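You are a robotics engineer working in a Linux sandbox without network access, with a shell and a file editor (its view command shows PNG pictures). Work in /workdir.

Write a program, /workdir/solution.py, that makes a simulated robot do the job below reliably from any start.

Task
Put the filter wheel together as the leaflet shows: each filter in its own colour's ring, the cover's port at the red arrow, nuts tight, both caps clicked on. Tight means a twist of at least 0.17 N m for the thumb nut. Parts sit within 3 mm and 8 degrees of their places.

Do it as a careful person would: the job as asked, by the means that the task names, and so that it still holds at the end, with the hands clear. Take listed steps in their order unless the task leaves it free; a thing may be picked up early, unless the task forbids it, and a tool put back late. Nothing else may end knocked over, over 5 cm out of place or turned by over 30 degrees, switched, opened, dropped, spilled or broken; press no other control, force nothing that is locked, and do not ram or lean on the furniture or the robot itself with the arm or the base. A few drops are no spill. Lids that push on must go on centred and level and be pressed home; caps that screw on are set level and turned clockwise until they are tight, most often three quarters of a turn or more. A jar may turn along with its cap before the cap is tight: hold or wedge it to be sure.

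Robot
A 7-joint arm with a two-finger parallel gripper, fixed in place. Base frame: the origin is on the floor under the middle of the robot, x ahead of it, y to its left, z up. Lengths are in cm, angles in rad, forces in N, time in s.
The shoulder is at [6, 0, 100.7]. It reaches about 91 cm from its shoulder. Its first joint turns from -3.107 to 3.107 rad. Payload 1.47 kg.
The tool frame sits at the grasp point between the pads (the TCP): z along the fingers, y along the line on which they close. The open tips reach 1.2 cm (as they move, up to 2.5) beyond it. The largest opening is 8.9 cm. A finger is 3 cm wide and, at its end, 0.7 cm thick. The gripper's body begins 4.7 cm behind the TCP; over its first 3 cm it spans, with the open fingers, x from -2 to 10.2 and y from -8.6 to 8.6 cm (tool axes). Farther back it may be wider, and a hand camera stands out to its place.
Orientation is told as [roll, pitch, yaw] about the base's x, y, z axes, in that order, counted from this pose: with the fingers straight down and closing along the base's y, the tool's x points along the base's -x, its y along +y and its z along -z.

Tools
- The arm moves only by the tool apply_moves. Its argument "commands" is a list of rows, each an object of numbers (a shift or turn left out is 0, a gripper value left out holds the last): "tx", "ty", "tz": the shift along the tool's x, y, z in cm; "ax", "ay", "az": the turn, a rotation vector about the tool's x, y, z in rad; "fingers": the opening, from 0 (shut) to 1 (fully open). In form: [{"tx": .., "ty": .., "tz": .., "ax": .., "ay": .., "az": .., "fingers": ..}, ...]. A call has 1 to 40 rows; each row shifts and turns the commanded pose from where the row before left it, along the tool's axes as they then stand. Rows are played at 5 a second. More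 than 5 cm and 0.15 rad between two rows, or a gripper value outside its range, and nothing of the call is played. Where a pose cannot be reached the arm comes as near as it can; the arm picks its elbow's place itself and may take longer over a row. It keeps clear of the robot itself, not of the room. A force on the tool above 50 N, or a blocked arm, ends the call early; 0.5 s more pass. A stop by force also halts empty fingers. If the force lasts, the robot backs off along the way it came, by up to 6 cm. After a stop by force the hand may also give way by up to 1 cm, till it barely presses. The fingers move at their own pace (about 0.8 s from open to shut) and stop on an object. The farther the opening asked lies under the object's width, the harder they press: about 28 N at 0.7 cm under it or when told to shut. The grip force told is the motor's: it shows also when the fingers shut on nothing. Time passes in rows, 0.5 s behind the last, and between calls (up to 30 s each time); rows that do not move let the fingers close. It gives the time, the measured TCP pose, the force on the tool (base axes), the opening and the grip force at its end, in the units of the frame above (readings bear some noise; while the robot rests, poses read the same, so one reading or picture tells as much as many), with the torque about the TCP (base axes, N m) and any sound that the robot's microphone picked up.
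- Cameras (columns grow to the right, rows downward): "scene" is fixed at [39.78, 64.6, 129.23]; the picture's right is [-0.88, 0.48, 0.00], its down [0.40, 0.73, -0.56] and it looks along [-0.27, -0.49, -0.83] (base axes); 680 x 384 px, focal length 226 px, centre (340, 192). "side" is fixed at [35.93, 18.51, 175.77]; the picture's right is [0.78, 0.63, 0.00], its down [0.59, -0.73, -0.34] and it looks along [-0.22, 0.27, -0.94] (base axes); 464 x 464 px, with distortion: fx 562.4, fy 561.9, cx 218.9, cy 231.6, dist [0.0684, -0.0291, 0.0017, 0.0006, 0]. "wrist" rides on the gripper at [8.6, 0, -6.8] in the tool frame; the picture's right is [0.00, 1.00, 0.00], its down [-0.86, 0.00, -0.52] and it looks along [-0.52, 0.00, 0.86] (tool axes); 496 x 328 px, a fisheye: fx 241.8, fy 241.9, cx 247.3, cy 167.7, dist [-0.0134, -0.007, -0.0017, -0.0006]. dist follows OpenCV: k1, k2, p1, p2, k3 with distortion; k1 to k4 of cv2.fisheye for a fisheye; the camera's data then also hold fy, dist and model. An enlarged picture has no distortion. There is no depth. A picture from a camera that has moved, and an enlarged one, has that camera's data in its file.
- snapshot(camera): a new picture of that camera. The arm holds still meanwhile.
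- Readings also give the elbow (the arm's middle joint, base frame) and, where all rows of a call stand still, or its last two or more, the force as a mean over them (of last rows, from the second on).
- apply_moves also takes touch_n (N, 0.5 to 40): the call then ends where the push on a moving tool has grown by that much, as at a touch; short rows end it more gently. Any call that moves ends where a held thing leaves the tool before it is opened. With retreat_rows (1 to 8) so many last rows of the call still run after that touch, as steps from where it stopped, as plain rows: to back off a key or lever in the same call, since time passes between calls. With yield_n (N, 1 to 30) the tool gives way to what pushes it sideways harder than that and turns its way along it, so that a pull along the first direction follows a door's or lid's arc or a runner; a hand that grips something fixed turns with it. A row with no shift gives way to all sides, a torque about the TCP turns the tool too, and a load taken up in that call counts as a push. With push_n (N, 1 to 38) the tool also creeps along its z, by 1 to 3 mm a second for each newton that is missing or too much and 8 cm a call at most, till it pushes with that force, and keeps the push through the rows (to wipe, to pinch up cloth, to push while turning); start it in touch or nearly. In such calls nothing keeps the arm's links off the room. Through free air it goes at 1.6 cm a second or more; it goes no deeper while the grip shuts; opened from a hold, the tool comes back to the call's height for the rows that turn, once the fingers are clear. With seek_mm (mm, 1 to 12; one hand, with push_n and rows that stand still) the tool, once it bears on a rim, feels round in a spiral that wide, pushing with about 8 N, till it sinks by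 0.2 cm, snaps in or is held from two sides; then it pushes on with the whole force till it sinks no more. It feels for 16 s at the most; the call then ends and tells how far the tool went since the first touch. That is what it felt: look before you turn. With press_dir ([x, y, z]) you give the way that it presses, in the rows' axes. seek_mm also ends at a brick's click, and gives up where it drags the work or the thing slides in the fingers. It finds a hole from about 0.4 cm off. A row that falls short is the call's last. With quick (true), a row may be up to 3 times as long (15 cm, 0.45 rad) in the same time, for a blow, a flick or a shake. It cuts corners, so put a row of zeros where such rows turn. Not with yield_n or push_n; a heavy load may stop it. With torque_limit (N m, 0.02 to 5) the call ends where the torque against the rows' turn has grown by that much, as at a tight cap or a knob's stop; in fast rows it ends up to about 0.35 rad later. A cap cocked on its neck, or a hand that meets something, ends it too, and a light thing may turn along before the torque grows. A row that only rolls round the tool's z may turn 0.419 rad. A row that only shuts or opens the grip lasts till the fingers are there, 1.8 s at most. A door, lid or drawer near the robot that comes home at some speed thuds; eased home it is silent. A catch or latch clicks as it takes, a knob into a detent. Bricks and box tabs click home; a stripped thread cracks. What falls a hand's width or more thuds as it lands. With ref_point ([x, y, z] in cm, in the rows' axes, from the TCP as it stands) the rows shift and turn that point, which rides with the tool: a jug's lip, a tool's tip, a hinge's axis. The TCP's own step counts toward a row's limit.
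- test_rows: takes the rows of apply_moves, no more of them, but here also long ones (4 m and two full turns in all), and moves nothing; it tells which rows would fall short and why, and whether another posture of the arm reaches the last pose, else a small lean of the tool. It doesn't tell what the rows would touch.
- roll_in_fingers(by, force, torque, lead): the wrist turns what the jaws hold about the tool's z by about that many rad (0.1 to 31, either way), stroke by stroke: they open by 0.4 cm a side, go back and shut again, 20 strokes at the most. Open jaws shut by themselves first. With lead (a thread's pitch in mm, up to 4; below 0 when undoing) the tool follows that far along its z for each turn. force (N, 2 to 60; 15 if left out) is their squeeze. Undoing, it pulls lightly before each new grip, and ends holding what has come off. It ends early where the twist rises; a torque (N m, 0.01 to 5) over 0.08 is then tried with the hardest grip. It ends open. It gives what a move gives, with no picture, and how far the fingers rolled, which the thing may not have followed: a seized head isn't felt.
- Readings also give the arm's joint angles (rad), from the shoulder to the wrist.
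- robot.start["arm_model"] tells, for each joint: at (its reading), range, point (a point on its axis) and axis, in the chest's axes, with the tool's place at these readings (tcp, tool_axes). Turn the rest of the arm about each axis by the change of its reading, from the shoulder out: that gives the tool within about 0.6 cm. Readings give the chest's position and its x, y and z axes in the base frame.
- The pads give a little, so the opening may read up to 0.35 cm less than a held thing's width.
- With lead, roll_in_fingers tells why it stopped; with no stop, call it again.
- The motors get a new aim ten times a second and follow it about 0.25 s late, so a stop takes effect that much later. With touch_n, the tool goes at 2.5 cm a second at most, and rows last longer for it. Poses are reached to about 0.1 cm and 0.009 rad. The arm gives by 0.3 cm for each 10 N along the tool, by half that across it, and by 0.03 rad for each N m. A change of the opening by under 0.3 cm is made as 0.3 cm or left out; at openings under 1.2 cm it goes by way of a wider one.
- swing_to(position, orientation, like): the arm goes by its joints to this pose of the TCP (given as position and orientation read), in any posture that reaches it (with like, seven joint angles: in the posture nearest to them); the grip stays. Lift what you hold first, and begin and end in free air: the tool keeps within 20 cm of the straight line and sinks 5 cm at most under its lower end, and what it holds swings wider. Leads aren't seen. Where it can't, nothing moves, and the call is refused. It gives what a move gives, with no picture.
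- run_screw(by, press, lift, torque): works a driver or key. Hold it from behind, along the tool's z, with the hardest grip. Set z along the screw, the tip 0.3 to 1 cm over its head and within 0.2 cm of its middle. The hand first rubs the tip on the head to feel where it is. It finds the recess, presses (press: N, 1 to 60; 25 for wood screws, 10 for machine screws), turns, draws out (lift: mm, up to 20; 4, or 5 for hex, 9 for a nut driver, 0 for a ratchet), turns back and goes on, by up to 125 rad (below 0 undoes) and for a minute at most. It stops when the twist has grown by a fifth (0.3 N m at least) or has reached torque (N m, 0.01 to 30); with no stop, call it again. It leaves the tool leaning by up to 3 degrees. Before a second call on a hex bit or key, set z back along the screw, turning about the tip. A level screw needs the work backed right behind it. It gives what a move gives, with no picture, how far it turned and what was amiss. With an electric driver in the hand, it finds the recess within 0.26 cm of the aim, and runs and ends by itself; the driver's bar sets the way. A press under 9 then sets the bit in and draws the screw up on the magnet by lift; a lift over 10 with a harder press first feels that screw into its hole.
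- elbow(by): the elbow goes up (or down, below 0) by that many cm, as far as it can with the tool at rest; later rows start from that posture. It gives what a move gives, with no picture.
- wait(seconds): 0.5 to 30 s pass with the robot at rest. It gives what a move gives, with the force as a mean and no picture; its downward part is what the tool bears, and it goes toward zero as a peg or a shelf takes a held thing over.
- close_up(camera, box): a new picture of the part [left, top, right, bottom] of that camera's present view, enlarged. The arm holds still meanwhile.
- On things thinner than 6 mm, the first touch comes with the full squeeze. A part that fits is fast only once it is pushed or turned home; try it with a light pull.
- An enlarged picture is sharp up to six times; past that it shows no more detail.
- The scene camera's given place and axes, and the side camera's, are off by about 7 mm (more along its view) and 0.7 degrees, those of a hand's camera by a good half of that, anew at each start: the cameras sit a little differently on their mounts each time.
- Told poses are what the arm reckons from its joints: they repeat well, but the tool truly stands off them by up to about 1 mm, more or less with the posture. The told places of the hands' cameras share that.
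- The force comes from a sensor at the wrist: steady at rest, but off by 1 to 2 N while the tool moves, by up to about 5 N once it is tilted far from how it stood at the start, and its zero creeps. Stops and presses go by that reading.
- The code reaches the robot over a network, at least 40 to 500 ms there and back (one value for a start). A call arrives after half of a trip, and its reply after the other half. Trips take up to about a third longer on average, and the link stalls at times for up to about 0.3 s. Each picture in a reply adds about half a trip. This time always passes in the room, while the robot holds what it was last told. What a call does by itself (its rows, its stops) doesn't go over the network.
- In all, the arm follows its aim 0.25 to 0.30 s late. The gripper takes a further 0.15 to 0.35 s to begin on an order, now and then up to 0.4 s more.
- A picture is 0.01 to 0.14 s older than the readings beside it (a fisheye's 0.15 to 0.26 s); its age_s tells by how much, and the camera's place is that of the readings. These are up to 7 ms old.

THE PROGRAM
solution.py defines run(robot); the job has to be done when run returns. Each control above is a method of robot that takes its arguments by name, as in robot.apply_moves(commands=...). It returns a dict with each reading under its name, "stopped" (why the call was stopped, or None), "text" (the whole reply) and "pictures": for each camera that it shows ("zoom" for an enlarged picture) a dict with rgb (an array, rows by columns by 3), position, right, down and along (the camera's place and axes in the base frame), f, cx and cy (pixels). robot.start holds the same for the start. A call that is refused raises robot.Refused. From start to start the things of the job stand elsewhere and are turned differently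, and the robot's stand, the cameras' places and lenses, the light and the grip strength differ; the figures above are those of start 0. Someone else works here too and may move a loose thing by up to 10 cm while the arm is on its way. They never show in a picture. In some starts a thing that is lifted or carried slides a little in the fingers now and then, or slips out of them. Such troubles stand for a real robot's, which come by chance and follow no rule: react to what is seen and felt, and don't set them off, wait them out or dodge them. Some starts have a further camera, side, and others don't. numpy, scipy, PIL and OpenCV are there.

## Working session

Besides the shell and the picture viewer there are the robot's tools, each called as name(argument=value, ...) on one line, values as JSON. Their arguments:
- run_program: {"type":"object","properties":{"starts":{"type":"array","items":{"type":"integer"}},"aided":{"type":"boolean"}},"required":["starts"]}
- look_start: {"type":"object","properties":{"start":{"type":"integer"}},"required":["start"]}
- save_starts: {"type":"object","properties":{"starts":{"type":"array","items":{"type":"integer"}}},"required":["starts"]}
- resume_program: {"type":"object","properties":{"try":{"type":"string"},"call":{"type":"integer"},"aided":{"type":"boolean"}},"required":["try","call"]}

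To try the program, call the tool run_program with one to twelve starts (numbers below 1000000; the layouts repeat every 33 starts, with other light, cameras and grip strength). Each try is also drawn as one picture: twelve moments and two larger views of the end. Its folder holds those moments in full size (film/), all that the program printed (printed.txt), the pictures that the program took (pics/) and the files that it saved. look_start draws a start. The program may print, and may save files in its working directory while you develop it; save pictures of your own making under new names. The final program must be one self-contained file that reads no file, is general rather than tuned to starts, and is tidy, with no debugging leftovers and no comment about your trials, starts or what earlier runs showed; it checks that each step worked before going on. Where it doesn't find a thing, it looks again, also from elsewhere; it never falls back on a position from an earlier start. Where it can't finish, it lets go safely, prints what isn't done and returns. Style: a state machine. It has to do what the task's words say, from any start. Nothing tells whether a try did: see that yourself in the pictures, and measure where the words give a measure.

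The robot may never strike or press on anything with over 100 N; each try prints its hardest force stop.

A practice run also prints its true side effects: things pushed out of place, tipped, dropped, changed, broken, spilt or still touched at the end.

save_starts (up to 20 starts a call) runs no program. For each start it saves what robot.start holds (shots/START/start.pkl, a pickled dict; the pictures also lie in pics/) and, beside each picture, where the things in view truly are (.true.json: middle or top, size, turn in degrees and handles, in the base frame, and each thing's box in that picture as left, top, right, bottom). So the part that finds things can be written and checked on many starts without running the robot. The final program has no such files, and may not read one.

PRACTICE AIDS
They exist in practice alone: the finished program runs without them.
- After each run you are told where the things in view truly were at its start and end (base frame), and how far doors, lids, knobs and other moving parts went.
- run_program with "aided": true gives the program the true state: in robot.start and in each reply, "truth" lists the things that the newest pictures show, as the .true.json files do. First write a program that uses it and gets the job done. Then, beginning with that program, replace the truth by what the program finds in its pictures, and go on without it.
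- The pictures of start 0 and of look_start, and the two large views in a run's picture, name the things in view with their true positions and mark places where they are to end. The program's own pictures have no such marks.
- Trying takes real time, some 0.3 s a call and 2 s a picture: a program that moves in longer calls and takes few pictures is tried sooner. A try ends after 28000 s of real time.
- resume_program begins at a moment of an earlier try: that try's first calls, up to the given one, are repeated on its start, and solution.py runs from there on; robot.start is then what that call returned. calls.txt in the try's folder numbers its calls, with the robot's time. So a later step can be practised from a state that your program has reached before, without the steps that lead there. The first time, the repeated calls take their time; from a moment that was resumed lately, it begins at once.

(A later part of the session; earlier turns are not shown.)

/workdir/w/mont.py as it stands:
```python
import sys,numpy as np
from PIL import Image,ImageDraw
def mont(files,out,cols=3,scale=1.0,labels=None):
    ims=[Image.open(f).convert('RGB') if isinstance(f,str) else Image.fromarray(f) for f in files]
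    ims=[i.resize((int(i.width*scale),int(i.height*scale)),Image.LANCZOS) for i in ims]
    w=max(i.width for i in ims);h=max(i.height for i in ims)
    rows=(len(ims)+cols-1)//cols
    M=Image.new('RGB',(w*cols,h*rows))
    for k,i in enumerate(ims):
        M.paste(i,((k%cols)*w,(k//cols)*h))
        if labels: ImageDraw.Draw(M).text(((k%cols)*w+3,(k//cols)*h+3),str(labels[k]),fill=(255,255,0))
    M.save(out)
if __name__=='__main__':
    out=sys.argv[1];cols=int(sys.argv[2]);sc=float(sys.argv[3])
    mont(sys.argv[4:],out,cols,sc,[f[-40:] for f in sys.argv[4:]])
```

View /workdir/w/a.png

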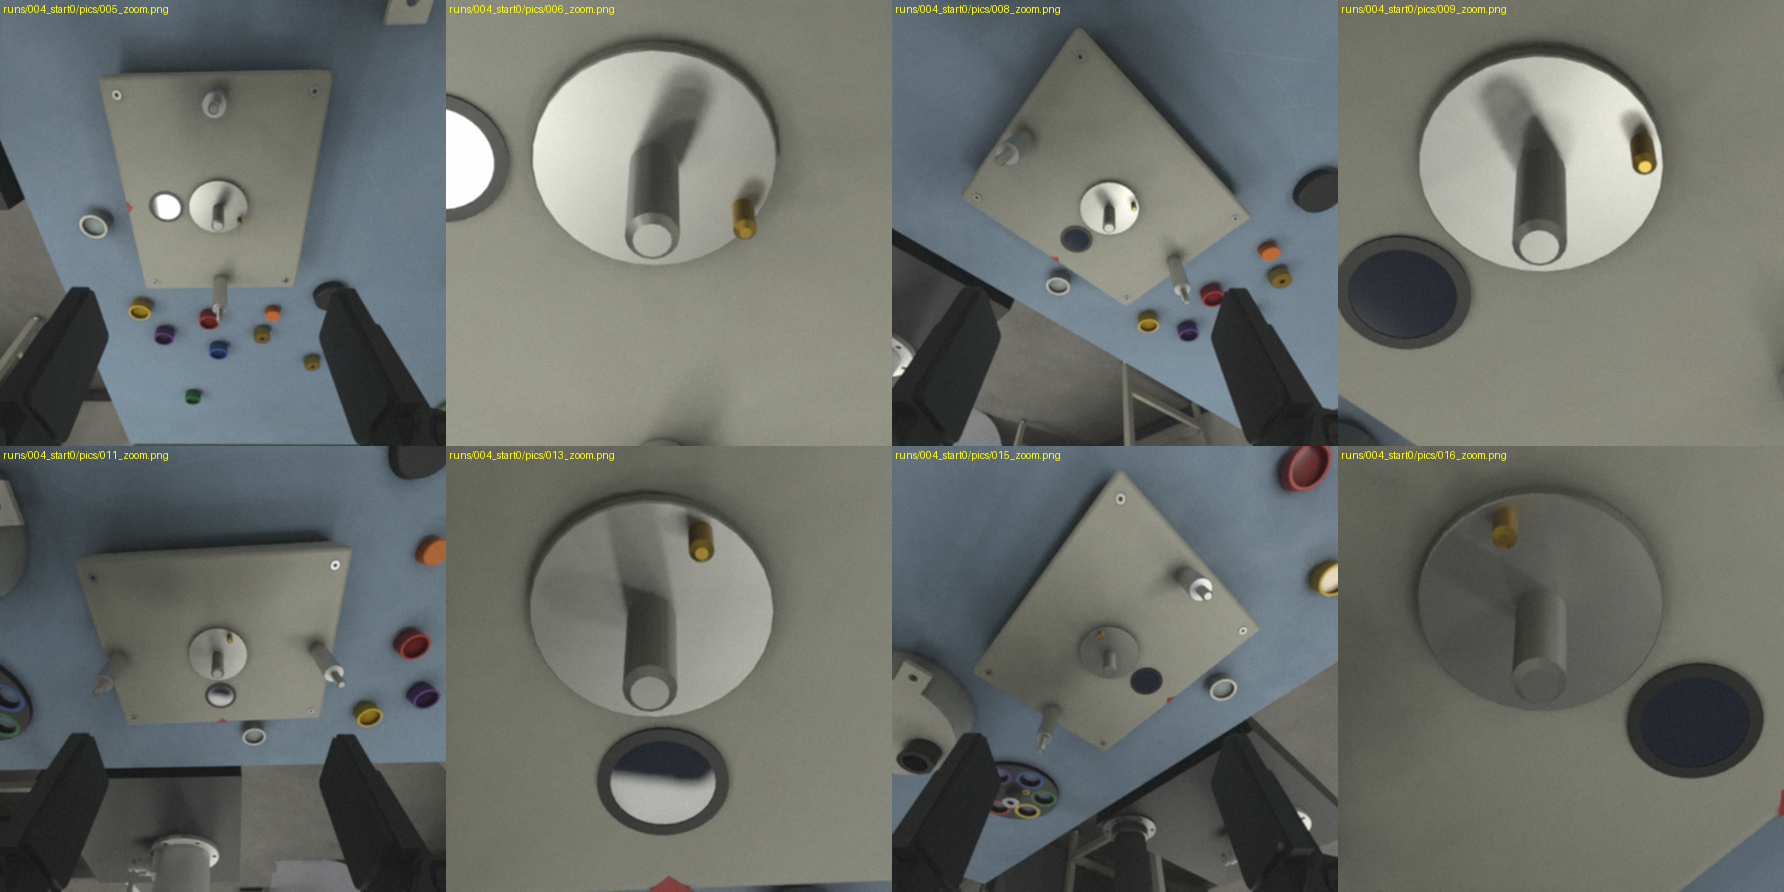

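```bash
cd /workdir; cat > w/dev.py <<'E'
import numpy as np, time, pickle, cv2
from scipy.spatial.transform import Rotation as Rot
R0=np.diag([-1.,1,-1])
def pose(r):
    return np.array(r['position'],float), Rot.from_euler('xyz',r['orientation']).as_matrix()@R0
def Rz(a): return Rot.from_euler('z',a).as_matrix()
def down(yaw,tilt=0): return Rz(yaw)@R0@Rot.from_euler('y',tilt).as_matrix()
def fish(cam,P):
    v=np.array([cam['right'],cam['down'],cam['along']])@(np.array(P)-cam['position'])
    rr=np.hypot(v[0],v[1]); th=np.arctan2(rr,v[2]); k=cam['dist']
    td=th*(1+k[0]*th**2+k[1]*th**4+k[2]*th**6+k[3]*th**8)
    return np.array([cam['cx']+cam['f']*td*v[0]/max(rr,1e-9),cam['cy']+cam['fy']*td*v[1]/max(rr,1e-9)])
class Dev:
    def __init__(s,robot,cam0=None):
        s.robot=robot; s.r=robot.start; s.log=[]
        s.p,s.R=pose(s.r)
        c=robot.start.get('pictures',{}).get('wrist') or robot.snapshot(camera='wrist')['pictures']['wrist']
        s.cam0=c
        s.ct=s.R.T@(c['position']-s.p); s.cR=s.R.T@np.array([c['right'],c['down'],c['along']]).T
    def show(s,tag=''):
        r=s.r
        print(tag,'cmd',np.round(s.p,2),'pos',r['position'],r['orientation'],'F',r['wrist_force'],r.get('mean force'),'T',r['torque'],'w',r['grip_width'],r['grasp_force'],'j7',r['joint angles'][6],r['stopped'],'t',r['time_s'])
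    def rows(s,p,Rb,fingers=None,step=4):
        rv=Rot.from_matrix(s.R.T@Rb).as_rotvec()
        n=int(max(1,np.ceil(np.linalg.norm(p-s.p)/step),np.ceil(np.linalg.norm(rv)/0.14)))
        rows=[];R=s.R
        for i in range(n):
            d=R.T@((p-s.p)/n); a=rv/n
            row={k:float(v) for k,v in dict(tx=d[0],ty=d[1],tz=d[2],ax=a[0],ay=a[1],az=a[2]).items()}
            if fingers is not None: row['fingers']=fingers
            rows.append(row); R=R@Rot.from_rotvec(a).as_matrix()
        return rows
    def goto(s,p,R=None,fingers=None,step=4,still=2,tag='goto',**kw):
        p=np.array(p,float); R=s.R if R is None else R
        rows=s.rows(p,R,fingers,step)+[{'tx':0.}]*still
        s.r=s.robot.apply_moves(commands=rows,**kw); s.p,s.R=p,R
        if s.r['stopped']: s.p,s.R=pose(s.r)
        s.show(tag); return s.r
    def grip(s,w,still=3):
        s.r=s.robot.apply_moves(commands=[{'fingers':float(min(1,w/8.9))}]+[{'tx':0.}]*still); s.show('grip')
    def cam(s):
        p,R=pose(s.r); M=R@s.cR
        return dict(s.cam0,position=p+R@s.ct,right=M[:,0],down=M[:,1],along=M[:,2])
    def look(s,P,rad,tag):
        c=s.cam(); uv=fish(c,P); h=max(35,rad/np.linalg.norm(np.array(P)-c['position'])*c['f'])
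        box=[int(max(0,uv[0]-h)),int(max(0,uv[1]-h)),int(min(496,uv[0]+h)),int(min(328,uv[1]+h))]
        z=s.robot.close_up(camera='wrist',box=box)
        s.log.append(dict(tag=tag,box=box,position=s.r['position'],orientation=s.r['orientation'],pic=z['pictures']['zoom'],truth=z.get('truth')))
        return z
    def save(s): pickle.dump(s.log,open('log.pkl','wb'))
E
cat > solution.py <<'E'
import sys; sys.path.insert(0,'/workdir/w')
from dev import *
def run(robot):
    D=Dev(robot); print(D.ct,D.cR)
    def orbit(c,h,yaws,looks,tag):
        for yaw in yaws:
            d=np.array([np.cos(yaw),np.sin(yaw),0])
            # camera axis through c
            back=(h+6.8)*0.6-8.6
            D.goto(np.array(c)-back*d+[0,0,h],down(yaw),still=4)
            for P,rad,t in looks: D.look(P,rad,t)
    D.goto([13.7,43.4,100],down(0))
    for i in range(6): D.goto(D.p+[0.02,0,0],tag='small')
    for i in range(3): D.goto(D.p+[0,0,0],tag='zero')
    for i in range(3): D.goto(D.p+[-0.1,0.1,0],tag='small')
    b=np.array([13.7,43.4,78.5]); ex=np.array([np.cos(.017),np.sin(.017),0])
    orbit(b,10,[0.4,-0.8,-1.57,-2.4,-3.6,-4.2],[(b,3,'hub'),(b+8.5*ex+[0,0,3],3,'post+'),(b-8.5*ex+[0,0,3],3,'post-'),(b,13,'base')],'base')
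    D.goto(D.p+[0,0,6],down(-2.4))
    c=np.array([-14.8,36.6,75.])
    D.goto(c+[0,0,18],down(-1.5))
    orbit(c,9,[0.7,-0.5,-1.7,-2.9,-3.9],[(c,7.5,'disc'),(c+[0,0,.5],3,'dischub')],'disc')
    D.goto(c+[0,0,18],down(-2.))
    c=np.array([-8.7,54.6,78.5])
    D.goto(c+[0,0,16],down(-0.5))
    orbit(c,9,[0.9,0,-3.2,-3.9][:2],[(c,11,'cover'),(c+[0,-4.2,1],3,'port'),(c+8.5*ex,2.5,'ear+'),(c-8.5*ex,2.5,'ear-')],'cover')
    D.goto(c+[8,-12,20],down(-1.5)); D.goto(c+[8,-12,20],down(-3.2))
    orbit(c,9,[-3.2,-3.9],[(c,11,'cover'),(c+[0,-4.2,1],3,'port'),(c+8.5*ex,2.5,'ear+'),(c-8.5*ex,2.5,'ear-')],'cover')
    c=np.array([33.,48,75])
    D.goto([12,45,96],down(-3));D.goto(c+[0,0,18],down(-1.6))
    L=[([32.7,42.2,75],2.2,'filter'),([31.6,50.6,75],2,'shaftcap'),([35.9,49.5,75],2,'nut'),([28.3,57.7,75],3,'dust')]
    orbit(c+[0,2,0],11,[0,-1.2,-2.4,-3.6],L,'small')
    D.save()
E
```

```text
(no output)
```

run_program(starts=[0], aided=true)

```text
start 0: the program ran to its end; ended at 106 s after 106 calls; force stops 0; side effects: none; picture: runs/005_start0/film.png
truly, at the start (base frame, cm): filter wheel base middle [13.7, 43.4, 78.6], turned 1.0 degrees; filter disc middle [-14.8, 36.6, 75.0], turned -89.0 degrees; camera filter middle [32.7, 42.2, 74.7], turned -4.0 degrees; camera filter middle [30.7, 33.2, 74.7], turned 74.0 degrees; camera filter middle [53.5, 38.9, 74.7], turned 174.0 degrees; camera filter middle [39.7, 43.4, 74.7], turned 20.0 degrees; camera filter middle [36.2, 35.7, 74.7], turned -112.0 degrees; camera filter middle [17.6, 30.5, 74.7], turned 109.0 degrees; wheel cover middle [-8.7, 54.6, 77.1], turned 1.0 degrees; shaft cap middle [31.6, 50.6, 74.6], turned -60.0 degrees; thumb nut middle [35.9, 49.5, 74.7], turned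 -7.0 degrees; thumb nut middle [42.8, 57.8, 74.7], turned 2.0 degrees; dust cap middle [28.3, 57.7, 74.6], turned -79.0 degrees
truly, at the end (base frame, cm): filter wheel base middle [13.7, 43.4, 78.6], turned 1.0 degrees; filter disc middle [-14.8, 36.6, 75.0], turned -89.0 degrees; camera filter middle [32.7, 42.2, 74.7], turned -4.0 degrees; camera filter middle [30.7, 33.2, 74.7], turned 74.0 degrees; camera filter middle [53.5, 38.9, 74.7], turned 174.0 degrees; camera filter middle [39.7, 43.4, 74.7], turned 20.0 degrees; camera filter middle [36.2, 35.7, 74.7], turned -112.0 degrees; camera filter middle [17.6, 30.5, 74.7], turned 109.0 degrees; wheel cover middle [-8.7, 54.6, 77.1], turned 1.0 degrees; shaft cap middle [31.6, 50.6, 74.6], turned -60.0 degrees; thumb nut middle [35.9, 49.5, 74.7], turned -7.0 degrees; thumb nut middle [42.8, 57.8, 74.7], turned 2.0 degrees; dust cap middle [28.3, 57.7, 74.6], turned -79.0 degrees
 89.22] [-0.004, 0.0, 2.237] F [0.0, 0.1, -0.2] None T [-0.02, 0.01, 0.01] w 8.88 0.0 j7 3.06 None t 57.6
goto cmd [-14.8  36.6  93. ] pos [-14.32, 35.92, 98.2] [-0.003, 0.003, -2.152] F [-0.1, -0.1, -0.2] [0.03, -0.18, -0.1] T [0.01, -0.01, 0.01] w 8.88 0.1 j7 1.203 None t 61.7
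goto cmd [-8.7 54.6 94.5] pos [-5.74, 52.88, 99.72] [-0.002, 0.004, -0.651] F [0.1, -0.1, -0.3] [0.03, 0.19, -0.2] T [0.0, 0.01, 0.0] w 8.88 0.0 j7 -0.833 None t 64.9
goto cmd [-9.25 53.91 87.5 ] pos [-6.38, 52.31, 92.79] [-0.002, 0.0, 0.751] F [-0.1, -0.1, 0.0] [-0.12, -0.09, -0.2] T [0.02, -0.01, 0.0] w 8.88 0.1 j7 -2.176 None t 68.4
goto cmd [-9.58 54.6  87.5 ] pos [-6.59, 53.01, 92.76] [-0.004, 0.002, -0.147] F [0.1, -0.1, -0.2] [0.04, -0.08, -0.3] T [0.02, 0.02, 0.01] w 8.88 0.1 j7 -1.33 None t 71.7
goto cmd [-0.7 42.6 98.5] pos [0.49, 39.84, 103.74] [0.0, 0.004, -1.643] F [0.0, 0.0, -0.3] [0.12, -0.35, -0.09] T [-0.01, 0.0, 0.0] w 8.88 0.0 j7 0.361 None t 75.5
goto cmd [-0.7 42.6 98.5] pos [0.45, 39.8, 103.74] [-0.002, -0.002, 2.937] F [-0.2, 0.0, -0.2] [-0.03, -0.06, -0.21] T [0.0, -0.03, 0.01] w 8.88 0.0 j7 1.997 None t 79.1
goto cmd [-7.82 54.55 87.5 ] pos [-4.85, 52.67, 92.72] [-0.002, -0.002, 2.937] F [0.0, -0.2, -0.4] [-0.19, 0.23, -0.56] T [0.02, 0.0, 0.01] w 8.88 0.2 j7 1.897 None t 81.5
goto cmd [-8.06 53.99 87.5 ] pos [-5.2, 52.19, 92.73] [-0.002, -0.002, 2.239] F [-0.1, 0.1, -0.4] [-0.08, 0.02, -0.34] T [-0.02, -0.02, 0.01] w 8.88 0.0 j7 2.597 None t 84.5
goto cmd [12. 45. 96.] pos [13.39, 40.3, 101.23] [-0.005, -0.004, 3.136] F [-0.2, 0.1, -0.3] [0.17, -0.31, -0.1] T [-0.03, -0.03, 0.01] w 8.88 0.0 j7 1.539 None t 87.5
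goto cmd [33. 48. 93.] pos [34.58, 40.22, 98.14] [-0.004, -0.002, -1.751] F [-0.2, -0.1, -0.2] [0.0, -0.01, -0.29] T [0.0, -0.02, 0.01] w 8.88 0.0 j7 -0.559 None t 90.5
goto cmd [30.92 50.   86.  ] pos [32.77, 42.49, 91.26] [0.002, 0.0, -0.147] F [-0.1, -0.1, -0.3] [-0.09, -0.08, -0.38] T [0.01, 0.0, 0.01] w 8.88 0.0 j7 -2.135 None t 94.3
goto cmd [32.25 51.94 86.  ] pos [34.38, 44.25, 91.26] [0.002, 0.0, -1.346] F [-0.1, -0.1, -0.4] [-0.1, -0.12, -0.35] T [0.01, -0.01, 0.02] w 8.88 0.1 j7 -1.068 None t 98.1
goto cmd [34.53 51.4  86.  ] pos [36.58, 43.42, 91.27] [0.0, 0.002, -2.543] F [-0.1, -0.2, -0.4] [-0.04, -0.22, -0.32] T [0.03, -0.01, 0.0] w 8.88 0.2 j7 -0.04 None t 101.8
goto cmd [34.87 49.08 86.  ] pos [36.63, 41.06, 91.26] [-0.002, 0.002, 2.536] F [-0.1, -0.1, -0.5] [-0.07, -0.18, -0.43] T [0.01, -0.01, 0.01] w 8.88 0.0 j7 1.0 None t 105.6
```

```bash
cd /workdir; sed -e 's/ F \[.* j7/ j7/' runs/005_start0/printed.txt | head -32 | cut -c1-160
```

```text
[ 8.66        0.09637979 -6.81020638] [[-1.70000000e-03 -8.55900000e-01 -5.17100000e-01]
 [ 1.00000000e+00 -1.93419751e-03  1.18022588e-05]
 [-1.00000067e-03 -5.17097166e-01  8.55901688e-01]]
goto cmd [ 13.7  43.4 100. ] pos [13.64, 43.37, 100.01] [-0.002, 0.0, 0.0] j7 -1.765 None t 2.9
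small cmd [ 13.72  43.4  100.  ] pos [13.7, 43.43, 100.02] [0.0, 0.0, 0.0] j7 -1.765 None t 4.1
small cmd [ 13.74  43.4  100.  ] pos [13.7, 43.43, 100.02] [-0.002, 0.0, 0.0] j7 -1.765 None t 5.3
small cmd [ 13.76  43.4  100.  ] pos [13.77, 43.39, 100.02] [0.0, 0.0, 0.0] j7 -1.766 None t 6.5
small cmd [ 13.78  43.4  100.  ] pos [13.76, 43.39, 100.02] [-0.002, 0.0, 0.0] j7 -1.766 None t 7.8
small cmd [ 13.8  43.4 100. ] pos [13.76, 43.39, 100.02] [-0.002, 0.0, 0.0] j7 -1.766 None t 9.0
small cmd [ 13.82  43.4  100.  ] pos [13.76, 43.39, 100.02] [-0.002, 0.0, 0.0] j7 -1.766 None t 10.2
zero cmd [ 13.82  43.4  100.  ] pos [13.76, 43.39, 100.02] [-0.002, 0.0, 0.0] j7 -1.766 None t 11.5
zero cmd [ 13.82  43.4  100.  ] pos [13.77, 43.39, 100.02] [-0.002, 0.0, 0.0] j7 -1.766 None t 12.7
zero cmd [ 13.82  43.4  100.  ] pos [13.76, 43.39, 100.02] [-0.002, 0.0, 0.0] j7 -1.766 None t 13.9
small cmd [ 13.72  43.5  100.  ] pos [13.7, 43.54, 100.02] [-0.002, 0.0, 0.0] j7 -1.765 None t 15.2
small cmd [ 13.62  43.6  100.  ] pos [13.64, 43.57, 100.02] [-0.002, 0.0, 0.0] j7 -1.763 None t 16.4
small cmd [ 13.52  43.7  100.  ] pos [13.46, 43.68, 100.04] [-0.002, 0.0, 0.0] j7 -1.759 None t 17.6
goto cmd [12.34 42.82 88.5 ] pos [12.29, 42.81, 88.57] [0.0, -0.003, 0.396] j7 -2.112 None t 19.6
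goto cmd [12.67 44.46 88.5 ] pos [12.7, 44.49, 88.5] [0.002, 0.001, -0.797] j7 -0.915 None t 23.4
goto cmd [13.7  44.88 88.5 ] pos [13.7, 44.9, 88.53] [0.002, 0.002, -1.567] j7 -0.161 None t 26.5
goto cmd [14.79 44.4  88.5 ] pos [14.79, 44.33, 88.59] [0.002, 0.003, -2.4] j7 0.646 None t 29.7
goto cmd [15.03 42.75 88.5 ] pos [15.0, 42.77, 88.54] [-0.002, 0.003, 2.686] j7 1.824 None t 33.6
goto cmd [14.43 42.11 88.5 ] pos [14.42, 42.1, 88.54] [-0.002, -0.003, 2.082] j7 2.428 None t 36.6
goto cmd [14.43 42.11 94.5 ] pos [14.45, 42.12, 94.5] [-0.005, 0.002, -2.405] j7 0.611 None t 40.7
goto cmd [-14.8  36.6  93. ] pos [-14.83, 36.56, 92.98] [-0.002, 0.004, -1.503] j7 0.525 None t 44.5
goto cmd [-15.47  36.03  84.  ] pos [-15.05, 36.35, 89.23] [0.0, -0.003, -0.585] j7 -0.37 None t 46.7
goto cmd [-15.57  37.02  84.  ] pos [-14.18, 36.8, 89.27] [-0.002, 0.0, -1.779] j7 0.775 None t 50.2
goto cmd [-14.69  37.47  84.  ] pos [-13.43, 36.04, 89.25] [0.0, 0.0, -2.983] j7 1.974 None t 53.7
goto cmd [-13.95  36.81  84.  ] pos [-13.91, 35.21, 89.21] [-0.004, 0.0, 2.237] j7 3.061 None t 56.5
goto cmd [-14.16  35.99  84.  ] pos [-13.91, 35.22, 89.22] [-0.004, 0.0, 2.237] j7 3.06 None t 57.6
goto cmd [-14.8  36.6  93. ] pos [-14.32, 35.92, 98.2] [-0.003, 0.003, -2.152] j7 1.203 None t 61.7
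goto cmd [-8.7 54.6 94.5] pos [-5.74, 52.88, 99.72] [-0.002, 0.004, -0.651] j7 -0.833 None t 64.9
goto cmd [-9.25 53.91 87.5 ] pos [-6.38, 52.31, 92.79] [-0.002, 0.0, 0.751] j7 -2.176 None t 68.4
```

```bash
cd /workdir; grep -n -A1 -B1 ' 46.7 s' runs/005_start0/calls.txt; cat > solution.py <<'E'
def run(robot):
    print(robot.start['text'])
E
```

```text
45-45 44.5 s apply_moves
46:46 46.7 s apply_moves
47-47 46.8 s close_up
```

resume_program(try="runs/005_start0", call=46)

```text
start 0: the program ran to its end; ended at 47 s after 0 calls; force stops 0; side effects: none; picture: runs/006_start0/film.png
truly, at the start (base frame, cm): filter wheel base middle [13.7, 43.4, 78.6], turned 1.0 degrees; filter disc middle [-14.8, 36.6, 75.0], turned -89.0 degrees; camera filter middle [32.7, 42.2, 74.7], turned -4.0 degrees; camera filter middle [30.7, 33.2, 74.7], turned 74.0 degrees; camera filter middle [53.5, 38.9, 74.7], turned 174.0 degrees; camera filter middle [39.7, 43.4, 74.7], turned 20.0 degrees; camera filter middle [36.2, 35.7, 74.7], turned -112.0 degrees; camera filter middle [17.6, 30.5, 74.7], turned 109.0 degrees; wheel cover middle [-8.7, 54.6, 77.1], turned 1.0 degrees; shaft cap middle [31.6, 50.6, 74.6], turned -60.0 degrees; thumb nut middle [35.9, 49.5, 74.7], turned -7.0 degrees; thumb nut middle [42.8, 57.8, 74.7], turned 2.0 degrees; dust cap middle [28.3, 57.7, 74.6], turned -79.0 degrees
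truly, at the end (base frame, cm): filter wheel base middle [13.7, 43.4, 78.6], turned 1.0 degrees; filter disc middle [-14.8, 36.6, 75.0], turned -89.0 degrees; camera filter middle [32.7, 42.2, 74.7], turned -4.0 degrees; camera filter middle [30.7, 33.2, 74.7], turned 74.0 degrees; camera filter middle [53.5, 38.9, 74.7], turned 174.0 degrees; camera filter middle [39.7, 43.4, 74.7], turned 20.0 degrees; camera filter middle [36.2, 35.7, 74.7], turned -112.0 degrees; camera filter middle [17.6, 30.5, 74.7], turned 109.0 degrees; wheel cover middle [-8.7, 54.6, 77.1], turned 1.0 degrees; shaft cap middle [31.6, 50.6, 74.6], turned -60.0 degrees; thumb nut middle [35.9, 49.5, 74.7], turned -7.0 degrees; thumb nut middle [42.8, 57.8, 74.7], turned 2.0 degrees; dust cap middle [28.3, 57.7, 74.6], turned -79.0 degrees
time_s: 46.7
position: [-15.05, 36.37, 89.23]
orientation: [0.0, -0.003, -0.585]
wrist_force: [-0.2, -0.1, -0.2]
torque: [0.01, -0.03, 0.01]
grip_width: 8.88
grasp_force: 0.0
joint angles: [3.058, -0.108, -0.949, 2.339, -0.117, 0.873, -0.37]
elbow: [6.49, 4.21, 130.19]
out of reach, approached as far as the arm can: row 8 (row 8: the arm would meet the robot's body; short by 0.6 cm and 0.14 rad)
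joints allow a turn about the tool's z of: [0.0, -2.618]
chest position: [0.01, 0.01, 100.71]
chest axes: [[1.0, 0.0, 0.0], [0.0, 1.0, 0.0], [0.0, 0.0, 1.0]]
```

```bash
cd /workdir; cat > w/viewlog.py <<'E'
import sys,pickle; sys.path.insert(0,'/workdir/w')
from mont import mont
L=pickle.load(open(sys.argv[1],'rb')); cols=int(sys.argv[2]); sc=float(sys.argv[3])
sel=sys.argv[4:]
idx=[i for i,l in enumerate(L) if str(i) in sel or l['tag'] in sel or not sel]
mont([L[i]['pic']['rgb'] for i in idx],'/workdir/w/a.png',cols,sc,[f"{i} {L[i]['tag']}" for i in idx])
E
python3 w/viewlog.py runs/005_start0/log.pkl 5 0.72 0 1 2 8 9 24 25 26 27 29 34 35 36 37 38 50 51 52 53 58
```

```text
(no output)
```

View /workdir/w/a.png

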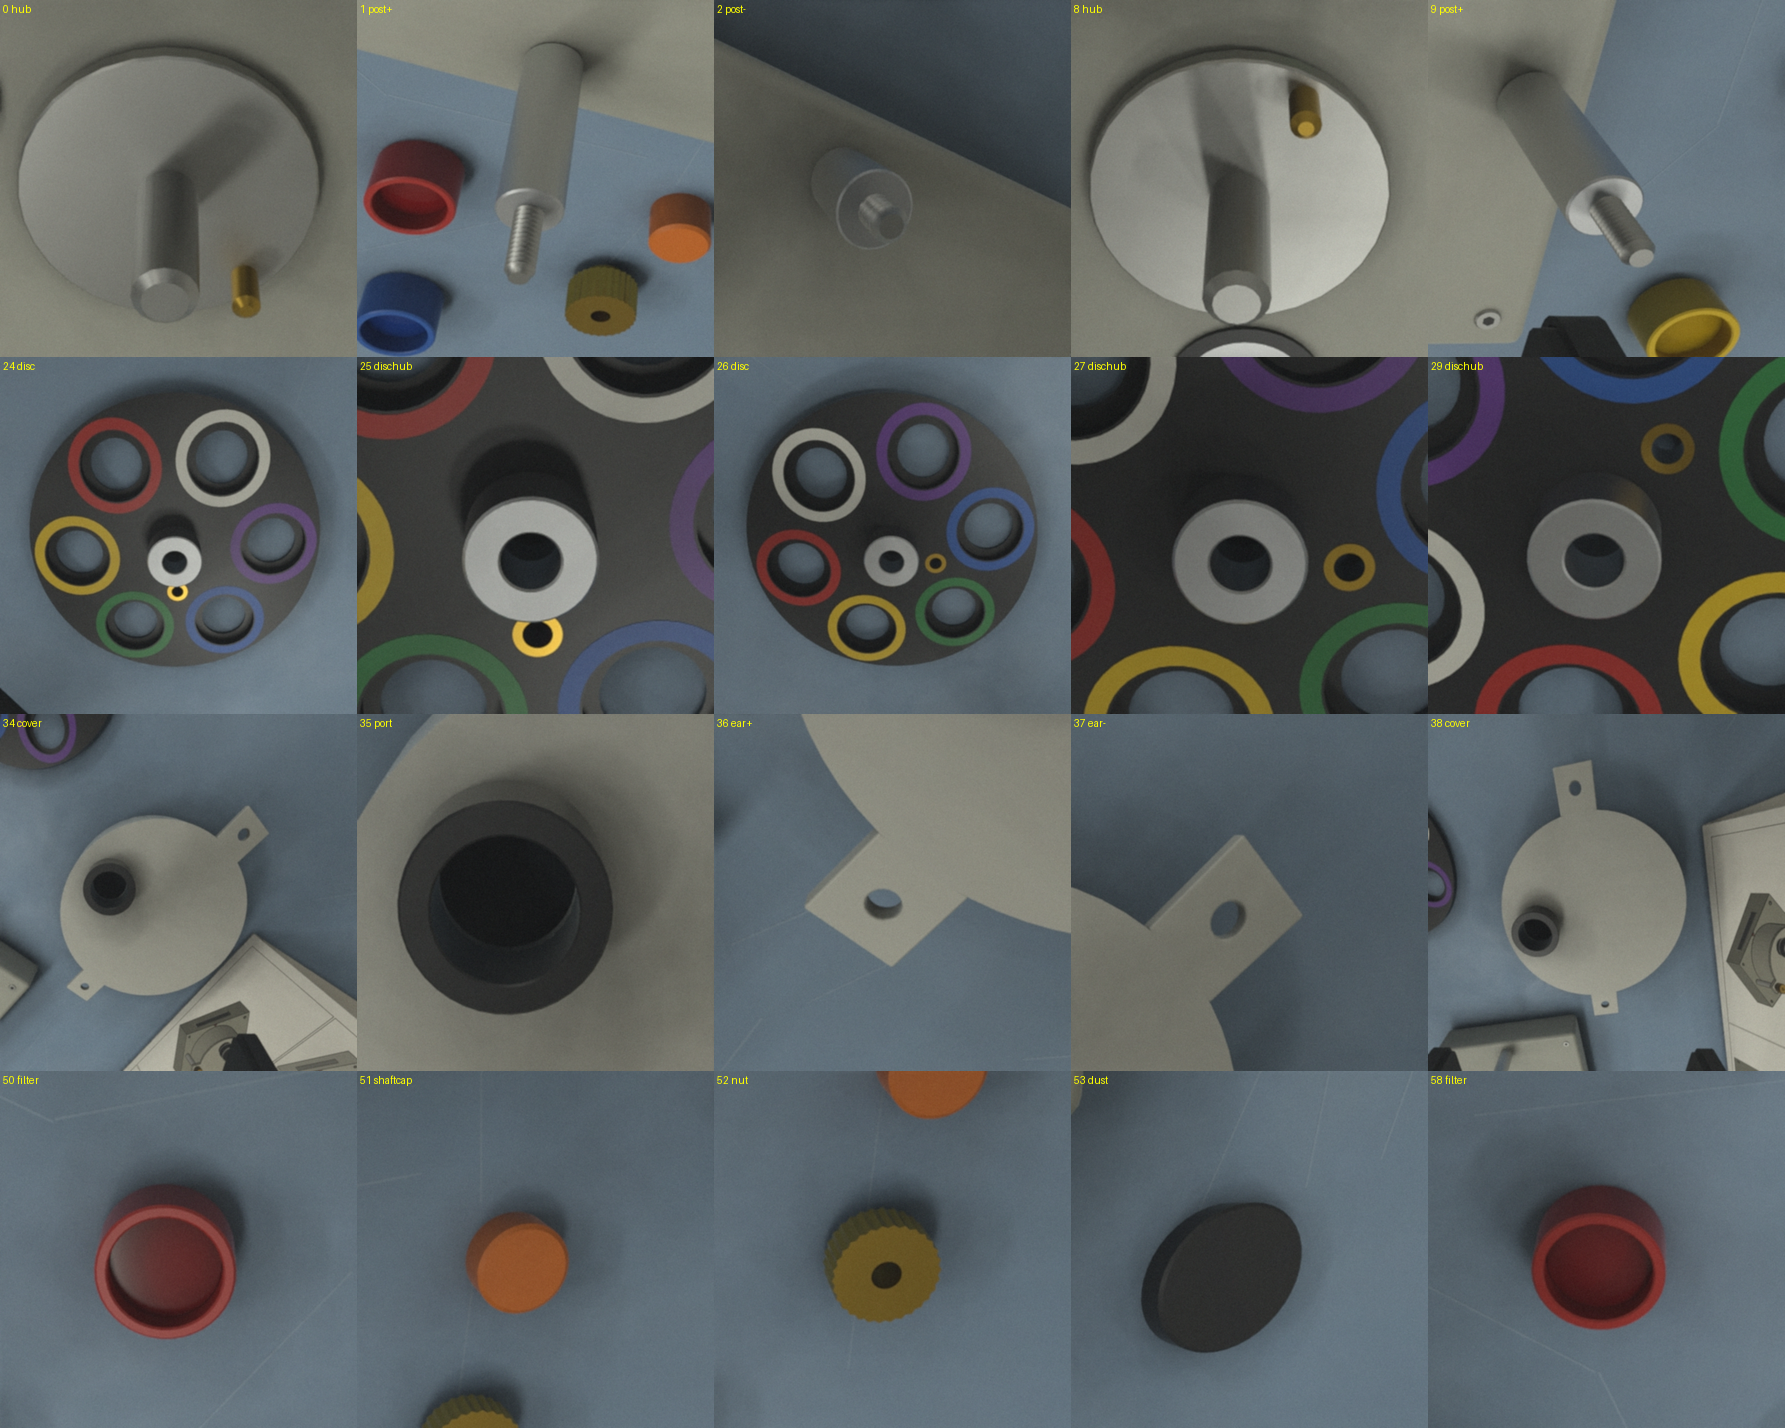

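```bash
cd /workdir
cat > w/geo.py <<'E'
import numpy as np, cv2, pickle
from scipy.spatial.transform import Rotation as Rot
from scipy.optimize import least_squares
def Rz(a): return Rot.from_euler('z',a).as_matrix()
class View:
    def __init__(s,pic):
        s.pic=pic; s.rgb=pic['rgb']; s.img=cv2.GaussianBlur(pic['rgb'].astype(np.float32),(0,0),1.2)
        s.pos=np.array(pic['position'],float)
        M=np.array([pic['right'],pic['down'],pic['along']],float).T
        u,_,vt=np.linalg.svd(M); s.M=u@vt
    def cam(s,m):
        return s.pos+s.M@m[:3], s.M@Rot.from_rotvec(m[3:6]).as_matrix()
    def proj(s,P,m):
        p,M=s.cam(m); v=(P-p)@M; k=1+(m[6] if len(m)>6 else 0)
        return np.stack([s.pic['cx']+k*s.pic['f']*v[:,0]/v[:,2],s.pic['cy']+k*s.pic['f']*v[:,1]/v[:,2]],1)
def circ(x,y,z,r,eye,mode='full',n=48):
    a=np.arange(n)*2*np.pi/n+0.01; u=np.stack([np.cos(a),np.sin(a),0*a],1)
    P=np.array([x,y,z])+r*u; T=np.stack([-u[:,1],u[:,0],0*a],1)
    e=eye-P; f=(e*u).sum(1)/np.linalg.norm(e,axis=1)
    vis={'full':f>-9,'near':f>0.05,'far':f<-0.05}[mode]
    return P,T,vis
def sil(x,y,z0,z1,r,eye,n=8):
    d=eye[:2]-[x,y]; D=np.hypot(*d); a0=np.arctan2(d[1],d[0]); da=np.arccos(min(1,r/D))
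    z=np.linspace(z0,z1,n+2)[1:-1]
    P=np.array([[x+r*np.cos(a),y+r*np.sin(a),zz] for a in(a0-da,a0+da) for zz in z])
    return P,np.tile([0,0,1.],(2*n,1)),np.full(2*n,D>0.25*(eye[2]-z1))
def line(A,B,n=10):
    A=np.array(A,float);B=np.array(B,float);t=np.linspace(0,1,n+2)[1:-1,None]
    return A+t*(B-A),np.tile((B-A)/np.linalg.norm(B-A),(n,1)),np.ones(n,bool)
def hidden(P,eye,solids):
    h=np.zeros(len(P),bool); d=eye-P
    for x,y,z0,z1,r in solids:
        t0=np.clip((z0-P[:,2])/d[:,2],0,1);t1=np.clip((z1-0.02-P[:,2])/d[:,2],0,1)
        o=P[:,:2]-[x,y]; t=np.clip(-(o*d[:,:2]).sum(1)/(d[:,:2]**2).sum(1),t0,t1)
        h|=(t1>t0)&(np.linalg.norm(o+t[:,None]*d[:,:2],axis=1)<r-0.02)
    return h
def search(v,uv,nr,k):
    s=np.arange(-k-1,k+1.01,0.5); tg=np.stack([-nr[:,1],nr[:,0]],1)
    pr=0
    for o in(-2,0,2):
        X=(uv+o*tg)[:,None,:]+s[None,:,None]*nr[:,None,:]
        pr=pr+cv2.remap(v.img,X[...,0].astype(np.float32),X[...,1].astype(np.float32),cv2.INTER_CUBIC,borderMode=cv2.BORDER_REPLICATE)/3
    g=np.linalg.norm(pr[:,4:]-pr[:,:-4],axis=2)/2; s=s[2:-2]
    pk=(g[:,1:-1]>=g[:,:-2])&(g[:,1:-1]>g[:,2:])
    sc=np.where(pk,np.sqrt(g[:,1:-1])*np.exp(-0.5*(s[1:-1]/(0.8*k))**2),0); i=sc.argmax(1)+1; a=np.arange(len(uv))
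    y0,y1,y2=g[a,i-1],g[a,i],g[a,i+1]
    off=s[i]+0.25*(y0-y2)/np.minimum(y0-2*y1+y2,-1e-6)
    return off,np.where(sc.max(1)>0,y1,0)
def fit(views,model,g,free,m,ranges,freem=range(6),verbose=True,thr=1.2):
    """model(g,eye_world)->dict name->(P,T,vis) in world"""
    g=dict(g); m=np.array(m,float); freem=list(freem)
    for rg in ranges:
        obs=[]
        for v in views:
            eye=v.cam(m)[0]; E=model(g,eye); names=np.concatenate([[n]*len(e[0]) for n,e in E.items()])
            P,T,vis=[np.concatenate([e[i] for e in E.values()]) for i in range(3)]
            uv=v.proj(P,m); t=v.proj(P+0.01*T,m)-uv; t/=np.linalg.norm(t,axis=1)[:,None]+1e-9; nr=np.stack([-t[:,1],t[:,0]],1)
            H,W=v.img.shape[:2]; vis=vis&(uv>4).all(1)&(uv[:,0]<W-5)&(uv[:,1]<H-5)
            idx=np.nonzero(vis)[0]
            if len(idx)<3: continue
            pc=np.median(np.linalg.norm(P[idx]-eye,axis=1))/v.pic['f']
            off,st=search(v,uv[idx],nr[idx],max(2,int(rg/pc)))
            ok=st>thr; idx=idx[ok]
            obs.append((v,idx,uv[idx]+off[ok,None]*nr[idx],nr[idx],pc,names[idx]))
        def unpack(x):
            gg=dict(g); gg.update(zip(free,x)); mm=m.copy(); mm[freem]=x[len(free):]; return gg,mm
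        def res(x):
            gg,mm=unpack(x); out=[]
            for v,idx,q,nr,pc,_ in obs:
                E=model(gg,v.cam(mm)[0]); P=np.concatenate([e[0] for e in E.values()])[idx]
                out.append(((v.proj(P,mm)-q)*nr).sum(1)*pc)
            return np.concatenate(out)
        x0=np.r_[[g[k] for k in free],m[freem]]
        r=least_squares(lambda x:np.r_[res(x),0.02*(x-x0)],x0,loss='cauchy',f_scale=max(0.008,rg/5),max_nfev=8)
        g,m=unpack(r.x)
    if verbose:
        e=res(r.x); nm=np.concatenate([o[5] for o in obs])
        print('med |res| mm',10*np.median(abs(e)),len(e)); print({k:round(float(g[k]),3) for k in free}); print('mount',np.round(m,4))
        print({str(n):(int((nm==n).sum()),round(float(10*np.median(abs(e[nm==n]))),2)) for n in np.unique(nm)})
        k=0;pv=[]
        for o in obs: pv.append(round(float(10*np.median(abs(e[k:k+len(o[1])]))),2) if len(o[1]) else 0);k+=len(o[1])
        print('per view',pv)
    return g,m
def draw(v,model,g,m):
    im=np.clip(v.rgb*1.3,0,255).astype(np.uint8).copy()
    for n,(P,T,vis) in model(g,v.cam(m)[0]).items():
        for u in v.proj(P[vis],m) if vis.any() else []:
            if abs(u).max()<2000: cv2.circle(im,(int(u[0]*16),int(u[1]*16)),20,(255,0,255),-1,cv2.LINE_AA,4)
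    return im
def place(E,g,solids,eye):
    R=Rz(g['yaw']); o=np.array([g['x'],g['y'],g['z']])
    return {n:(P@R.T+o,T@R.T,vis&~hidden(P,eye,solids)) for n,(P,T,vis) in E.items()}
def local(g,eye): return Rz(g['yaw']).T@(eye-[g['x'],g['y'],g['z']])
E
cat > w/g_disc.py <<'E'
import sys; sys.path.insert(0,'/workdir/w')
from geo import *; from mont import mont
L=pickle.load(open('runs/005_start0/log.pkl','rb'))
V=[View(l['pic']) for l in L if l['tag'] in('disc','dischub')]
def disc(g,eye):
    e=local(g,eye);E={}
    E['rim']=circ(0,0,0,g['R'],e,n=90); E['rimb']=circ(0,0,-g['th'],g['R'],e,'near',n=90)
    for i in range(6):
        a=(i+.5)*np.pi/3; x,y=g['pr']*np.cos(a),g['pr']*np.sin(a)
        E[f'o{i}']=circ(x,y,0,g['ro'],e,n=36);E[f'i{i}']=circ(x,y,0,g['ri'],e,n=36)
    E['hub']=circ(0,0,g['hh'],g['hr'],e);E['bore']=circ(0,0,g['hh'],g['br'],e)
    E['po']=circ(g['pp'],g['py'],0,g['pro'],e,n=24);E['pi']=circ(g['pp'],g['py'],0,g['pri'],e,n=24)
    return place(E,g,[(0,0,0,g['hh'],g['hr'])],e)
g=dict(x=-14.8,y=36.6,z=74.8,yaw=np.radians(-29),R=6.6,th=.8,pr=4.5,ro=2.0,ri=1.55,hh=1.2,hr=1.05,br=.48,pp=2.1,py=0,pro=.45,pri=.25)
if __name__=='__main__':
    m=np.zeros(7)
    g,m=fit(V[::2],disc,g,['x','y','z','yaw'],m,[.6,.5,.4,.3],verbose=False)
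    g,m=fit(V,disc,g,list(g),m,[.3,.2,.15,.1,.06,.05])
    g,m=fit(V,disc,g,list(g),m,[.05],freem=range(7))
    mont([draw(v,disc,g,m) for v in V[:6]],'w/a.png',3,1)
E
time python3 w/g_disc.py
```

```text
med |res| mm 0.08232311908189044 4751
{'x': -14.757, 'y': 36.806, 'z': 68.499, 'yaw': -0.565, 'R': 7.164, 'th': 0.79, 'pr': 4.89, 'ro': 2.127, 'ri': 1.624, 'hh': 1.349, 'hr': 1.302, 'br': 0.583, 'pp': 2.281, 'py': -0.001, 'pro': 0.529, 'pri': 0.303}
mount [ 0.8083 -3.3986  4.2544 -0.0053 -0.0225  0.038   0.    ]
{'bore': (476, 0.1), 'hub': (470, 0.11), 'i0': (229, 0.09), 'i1': (225, 0.1), 'i2': (237, 0.06), 'i3': (241, 0.09), 'i4': (238, 0.06), 'i5': (237, 0.1), 'o0': (232, 0.06), 'o1': (235, 0.08), 'o2': (243, 0.09), 'o3': (241, 0.07), 'o4': (243, 0.07), 'o5': (238, 0.07), 'pi': (240, 0.1), 'po': (226, 0.06), 'rim': (441, 0.09), 'rimb': (59, 0.1)}
per view [0.12, 0.12, 0.08, 0.12, 0.08, 0.09, 0.07, 0.11, 0.04, 0.07]
med |res| mm 0.08120064709881142 4751
{'x': -14.758, 'y': 36.802, 'z': 68.487, 'yaw': -0.562, 'R': 7.143, 'th': 0.763, 'pr': 4.875, 'ro': 2.12, 'ri': 1.62, 'hh': 1.344, 'hr': 1.298, 'br': 0.581, 'pp': 2.275, 'py': -0.0, 'pro': 0.527, 'pri': 0.302}
mount [ 0.7756 -3.4019  4.5177 -0.0048 -0.0212  0.0362 -0.0078]
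{'bore': (475, 0.1), 'hub': (471, 0.11), 'i0': (229, 0.1), 'i1': (225, 0.1), 'i2': (238, 0.06), 'i3': (241, 0.09), 'i4': (238, 0.06), 'i5': (237, 0.1), 'o0': (232, 0.06), 'o1': (235, 0.08), 'o2': (243, 0.09), 'o3': (241, 0.07), 'o4': (243, 0.08), 'o5': (238, 0.07), 'pi': (240, 0.1), 'po': (226, 0.06), 'rim': (441, 0.07), 'rimb': (58, 0.08)}
per view [0.1, 0.12, 0.08, 0.12, 0.08, 0.09, 0.07, 0.11, 0.04, 0.07]
real	1m13.393s
user	1m17.656s
sys	0m0.629s
```

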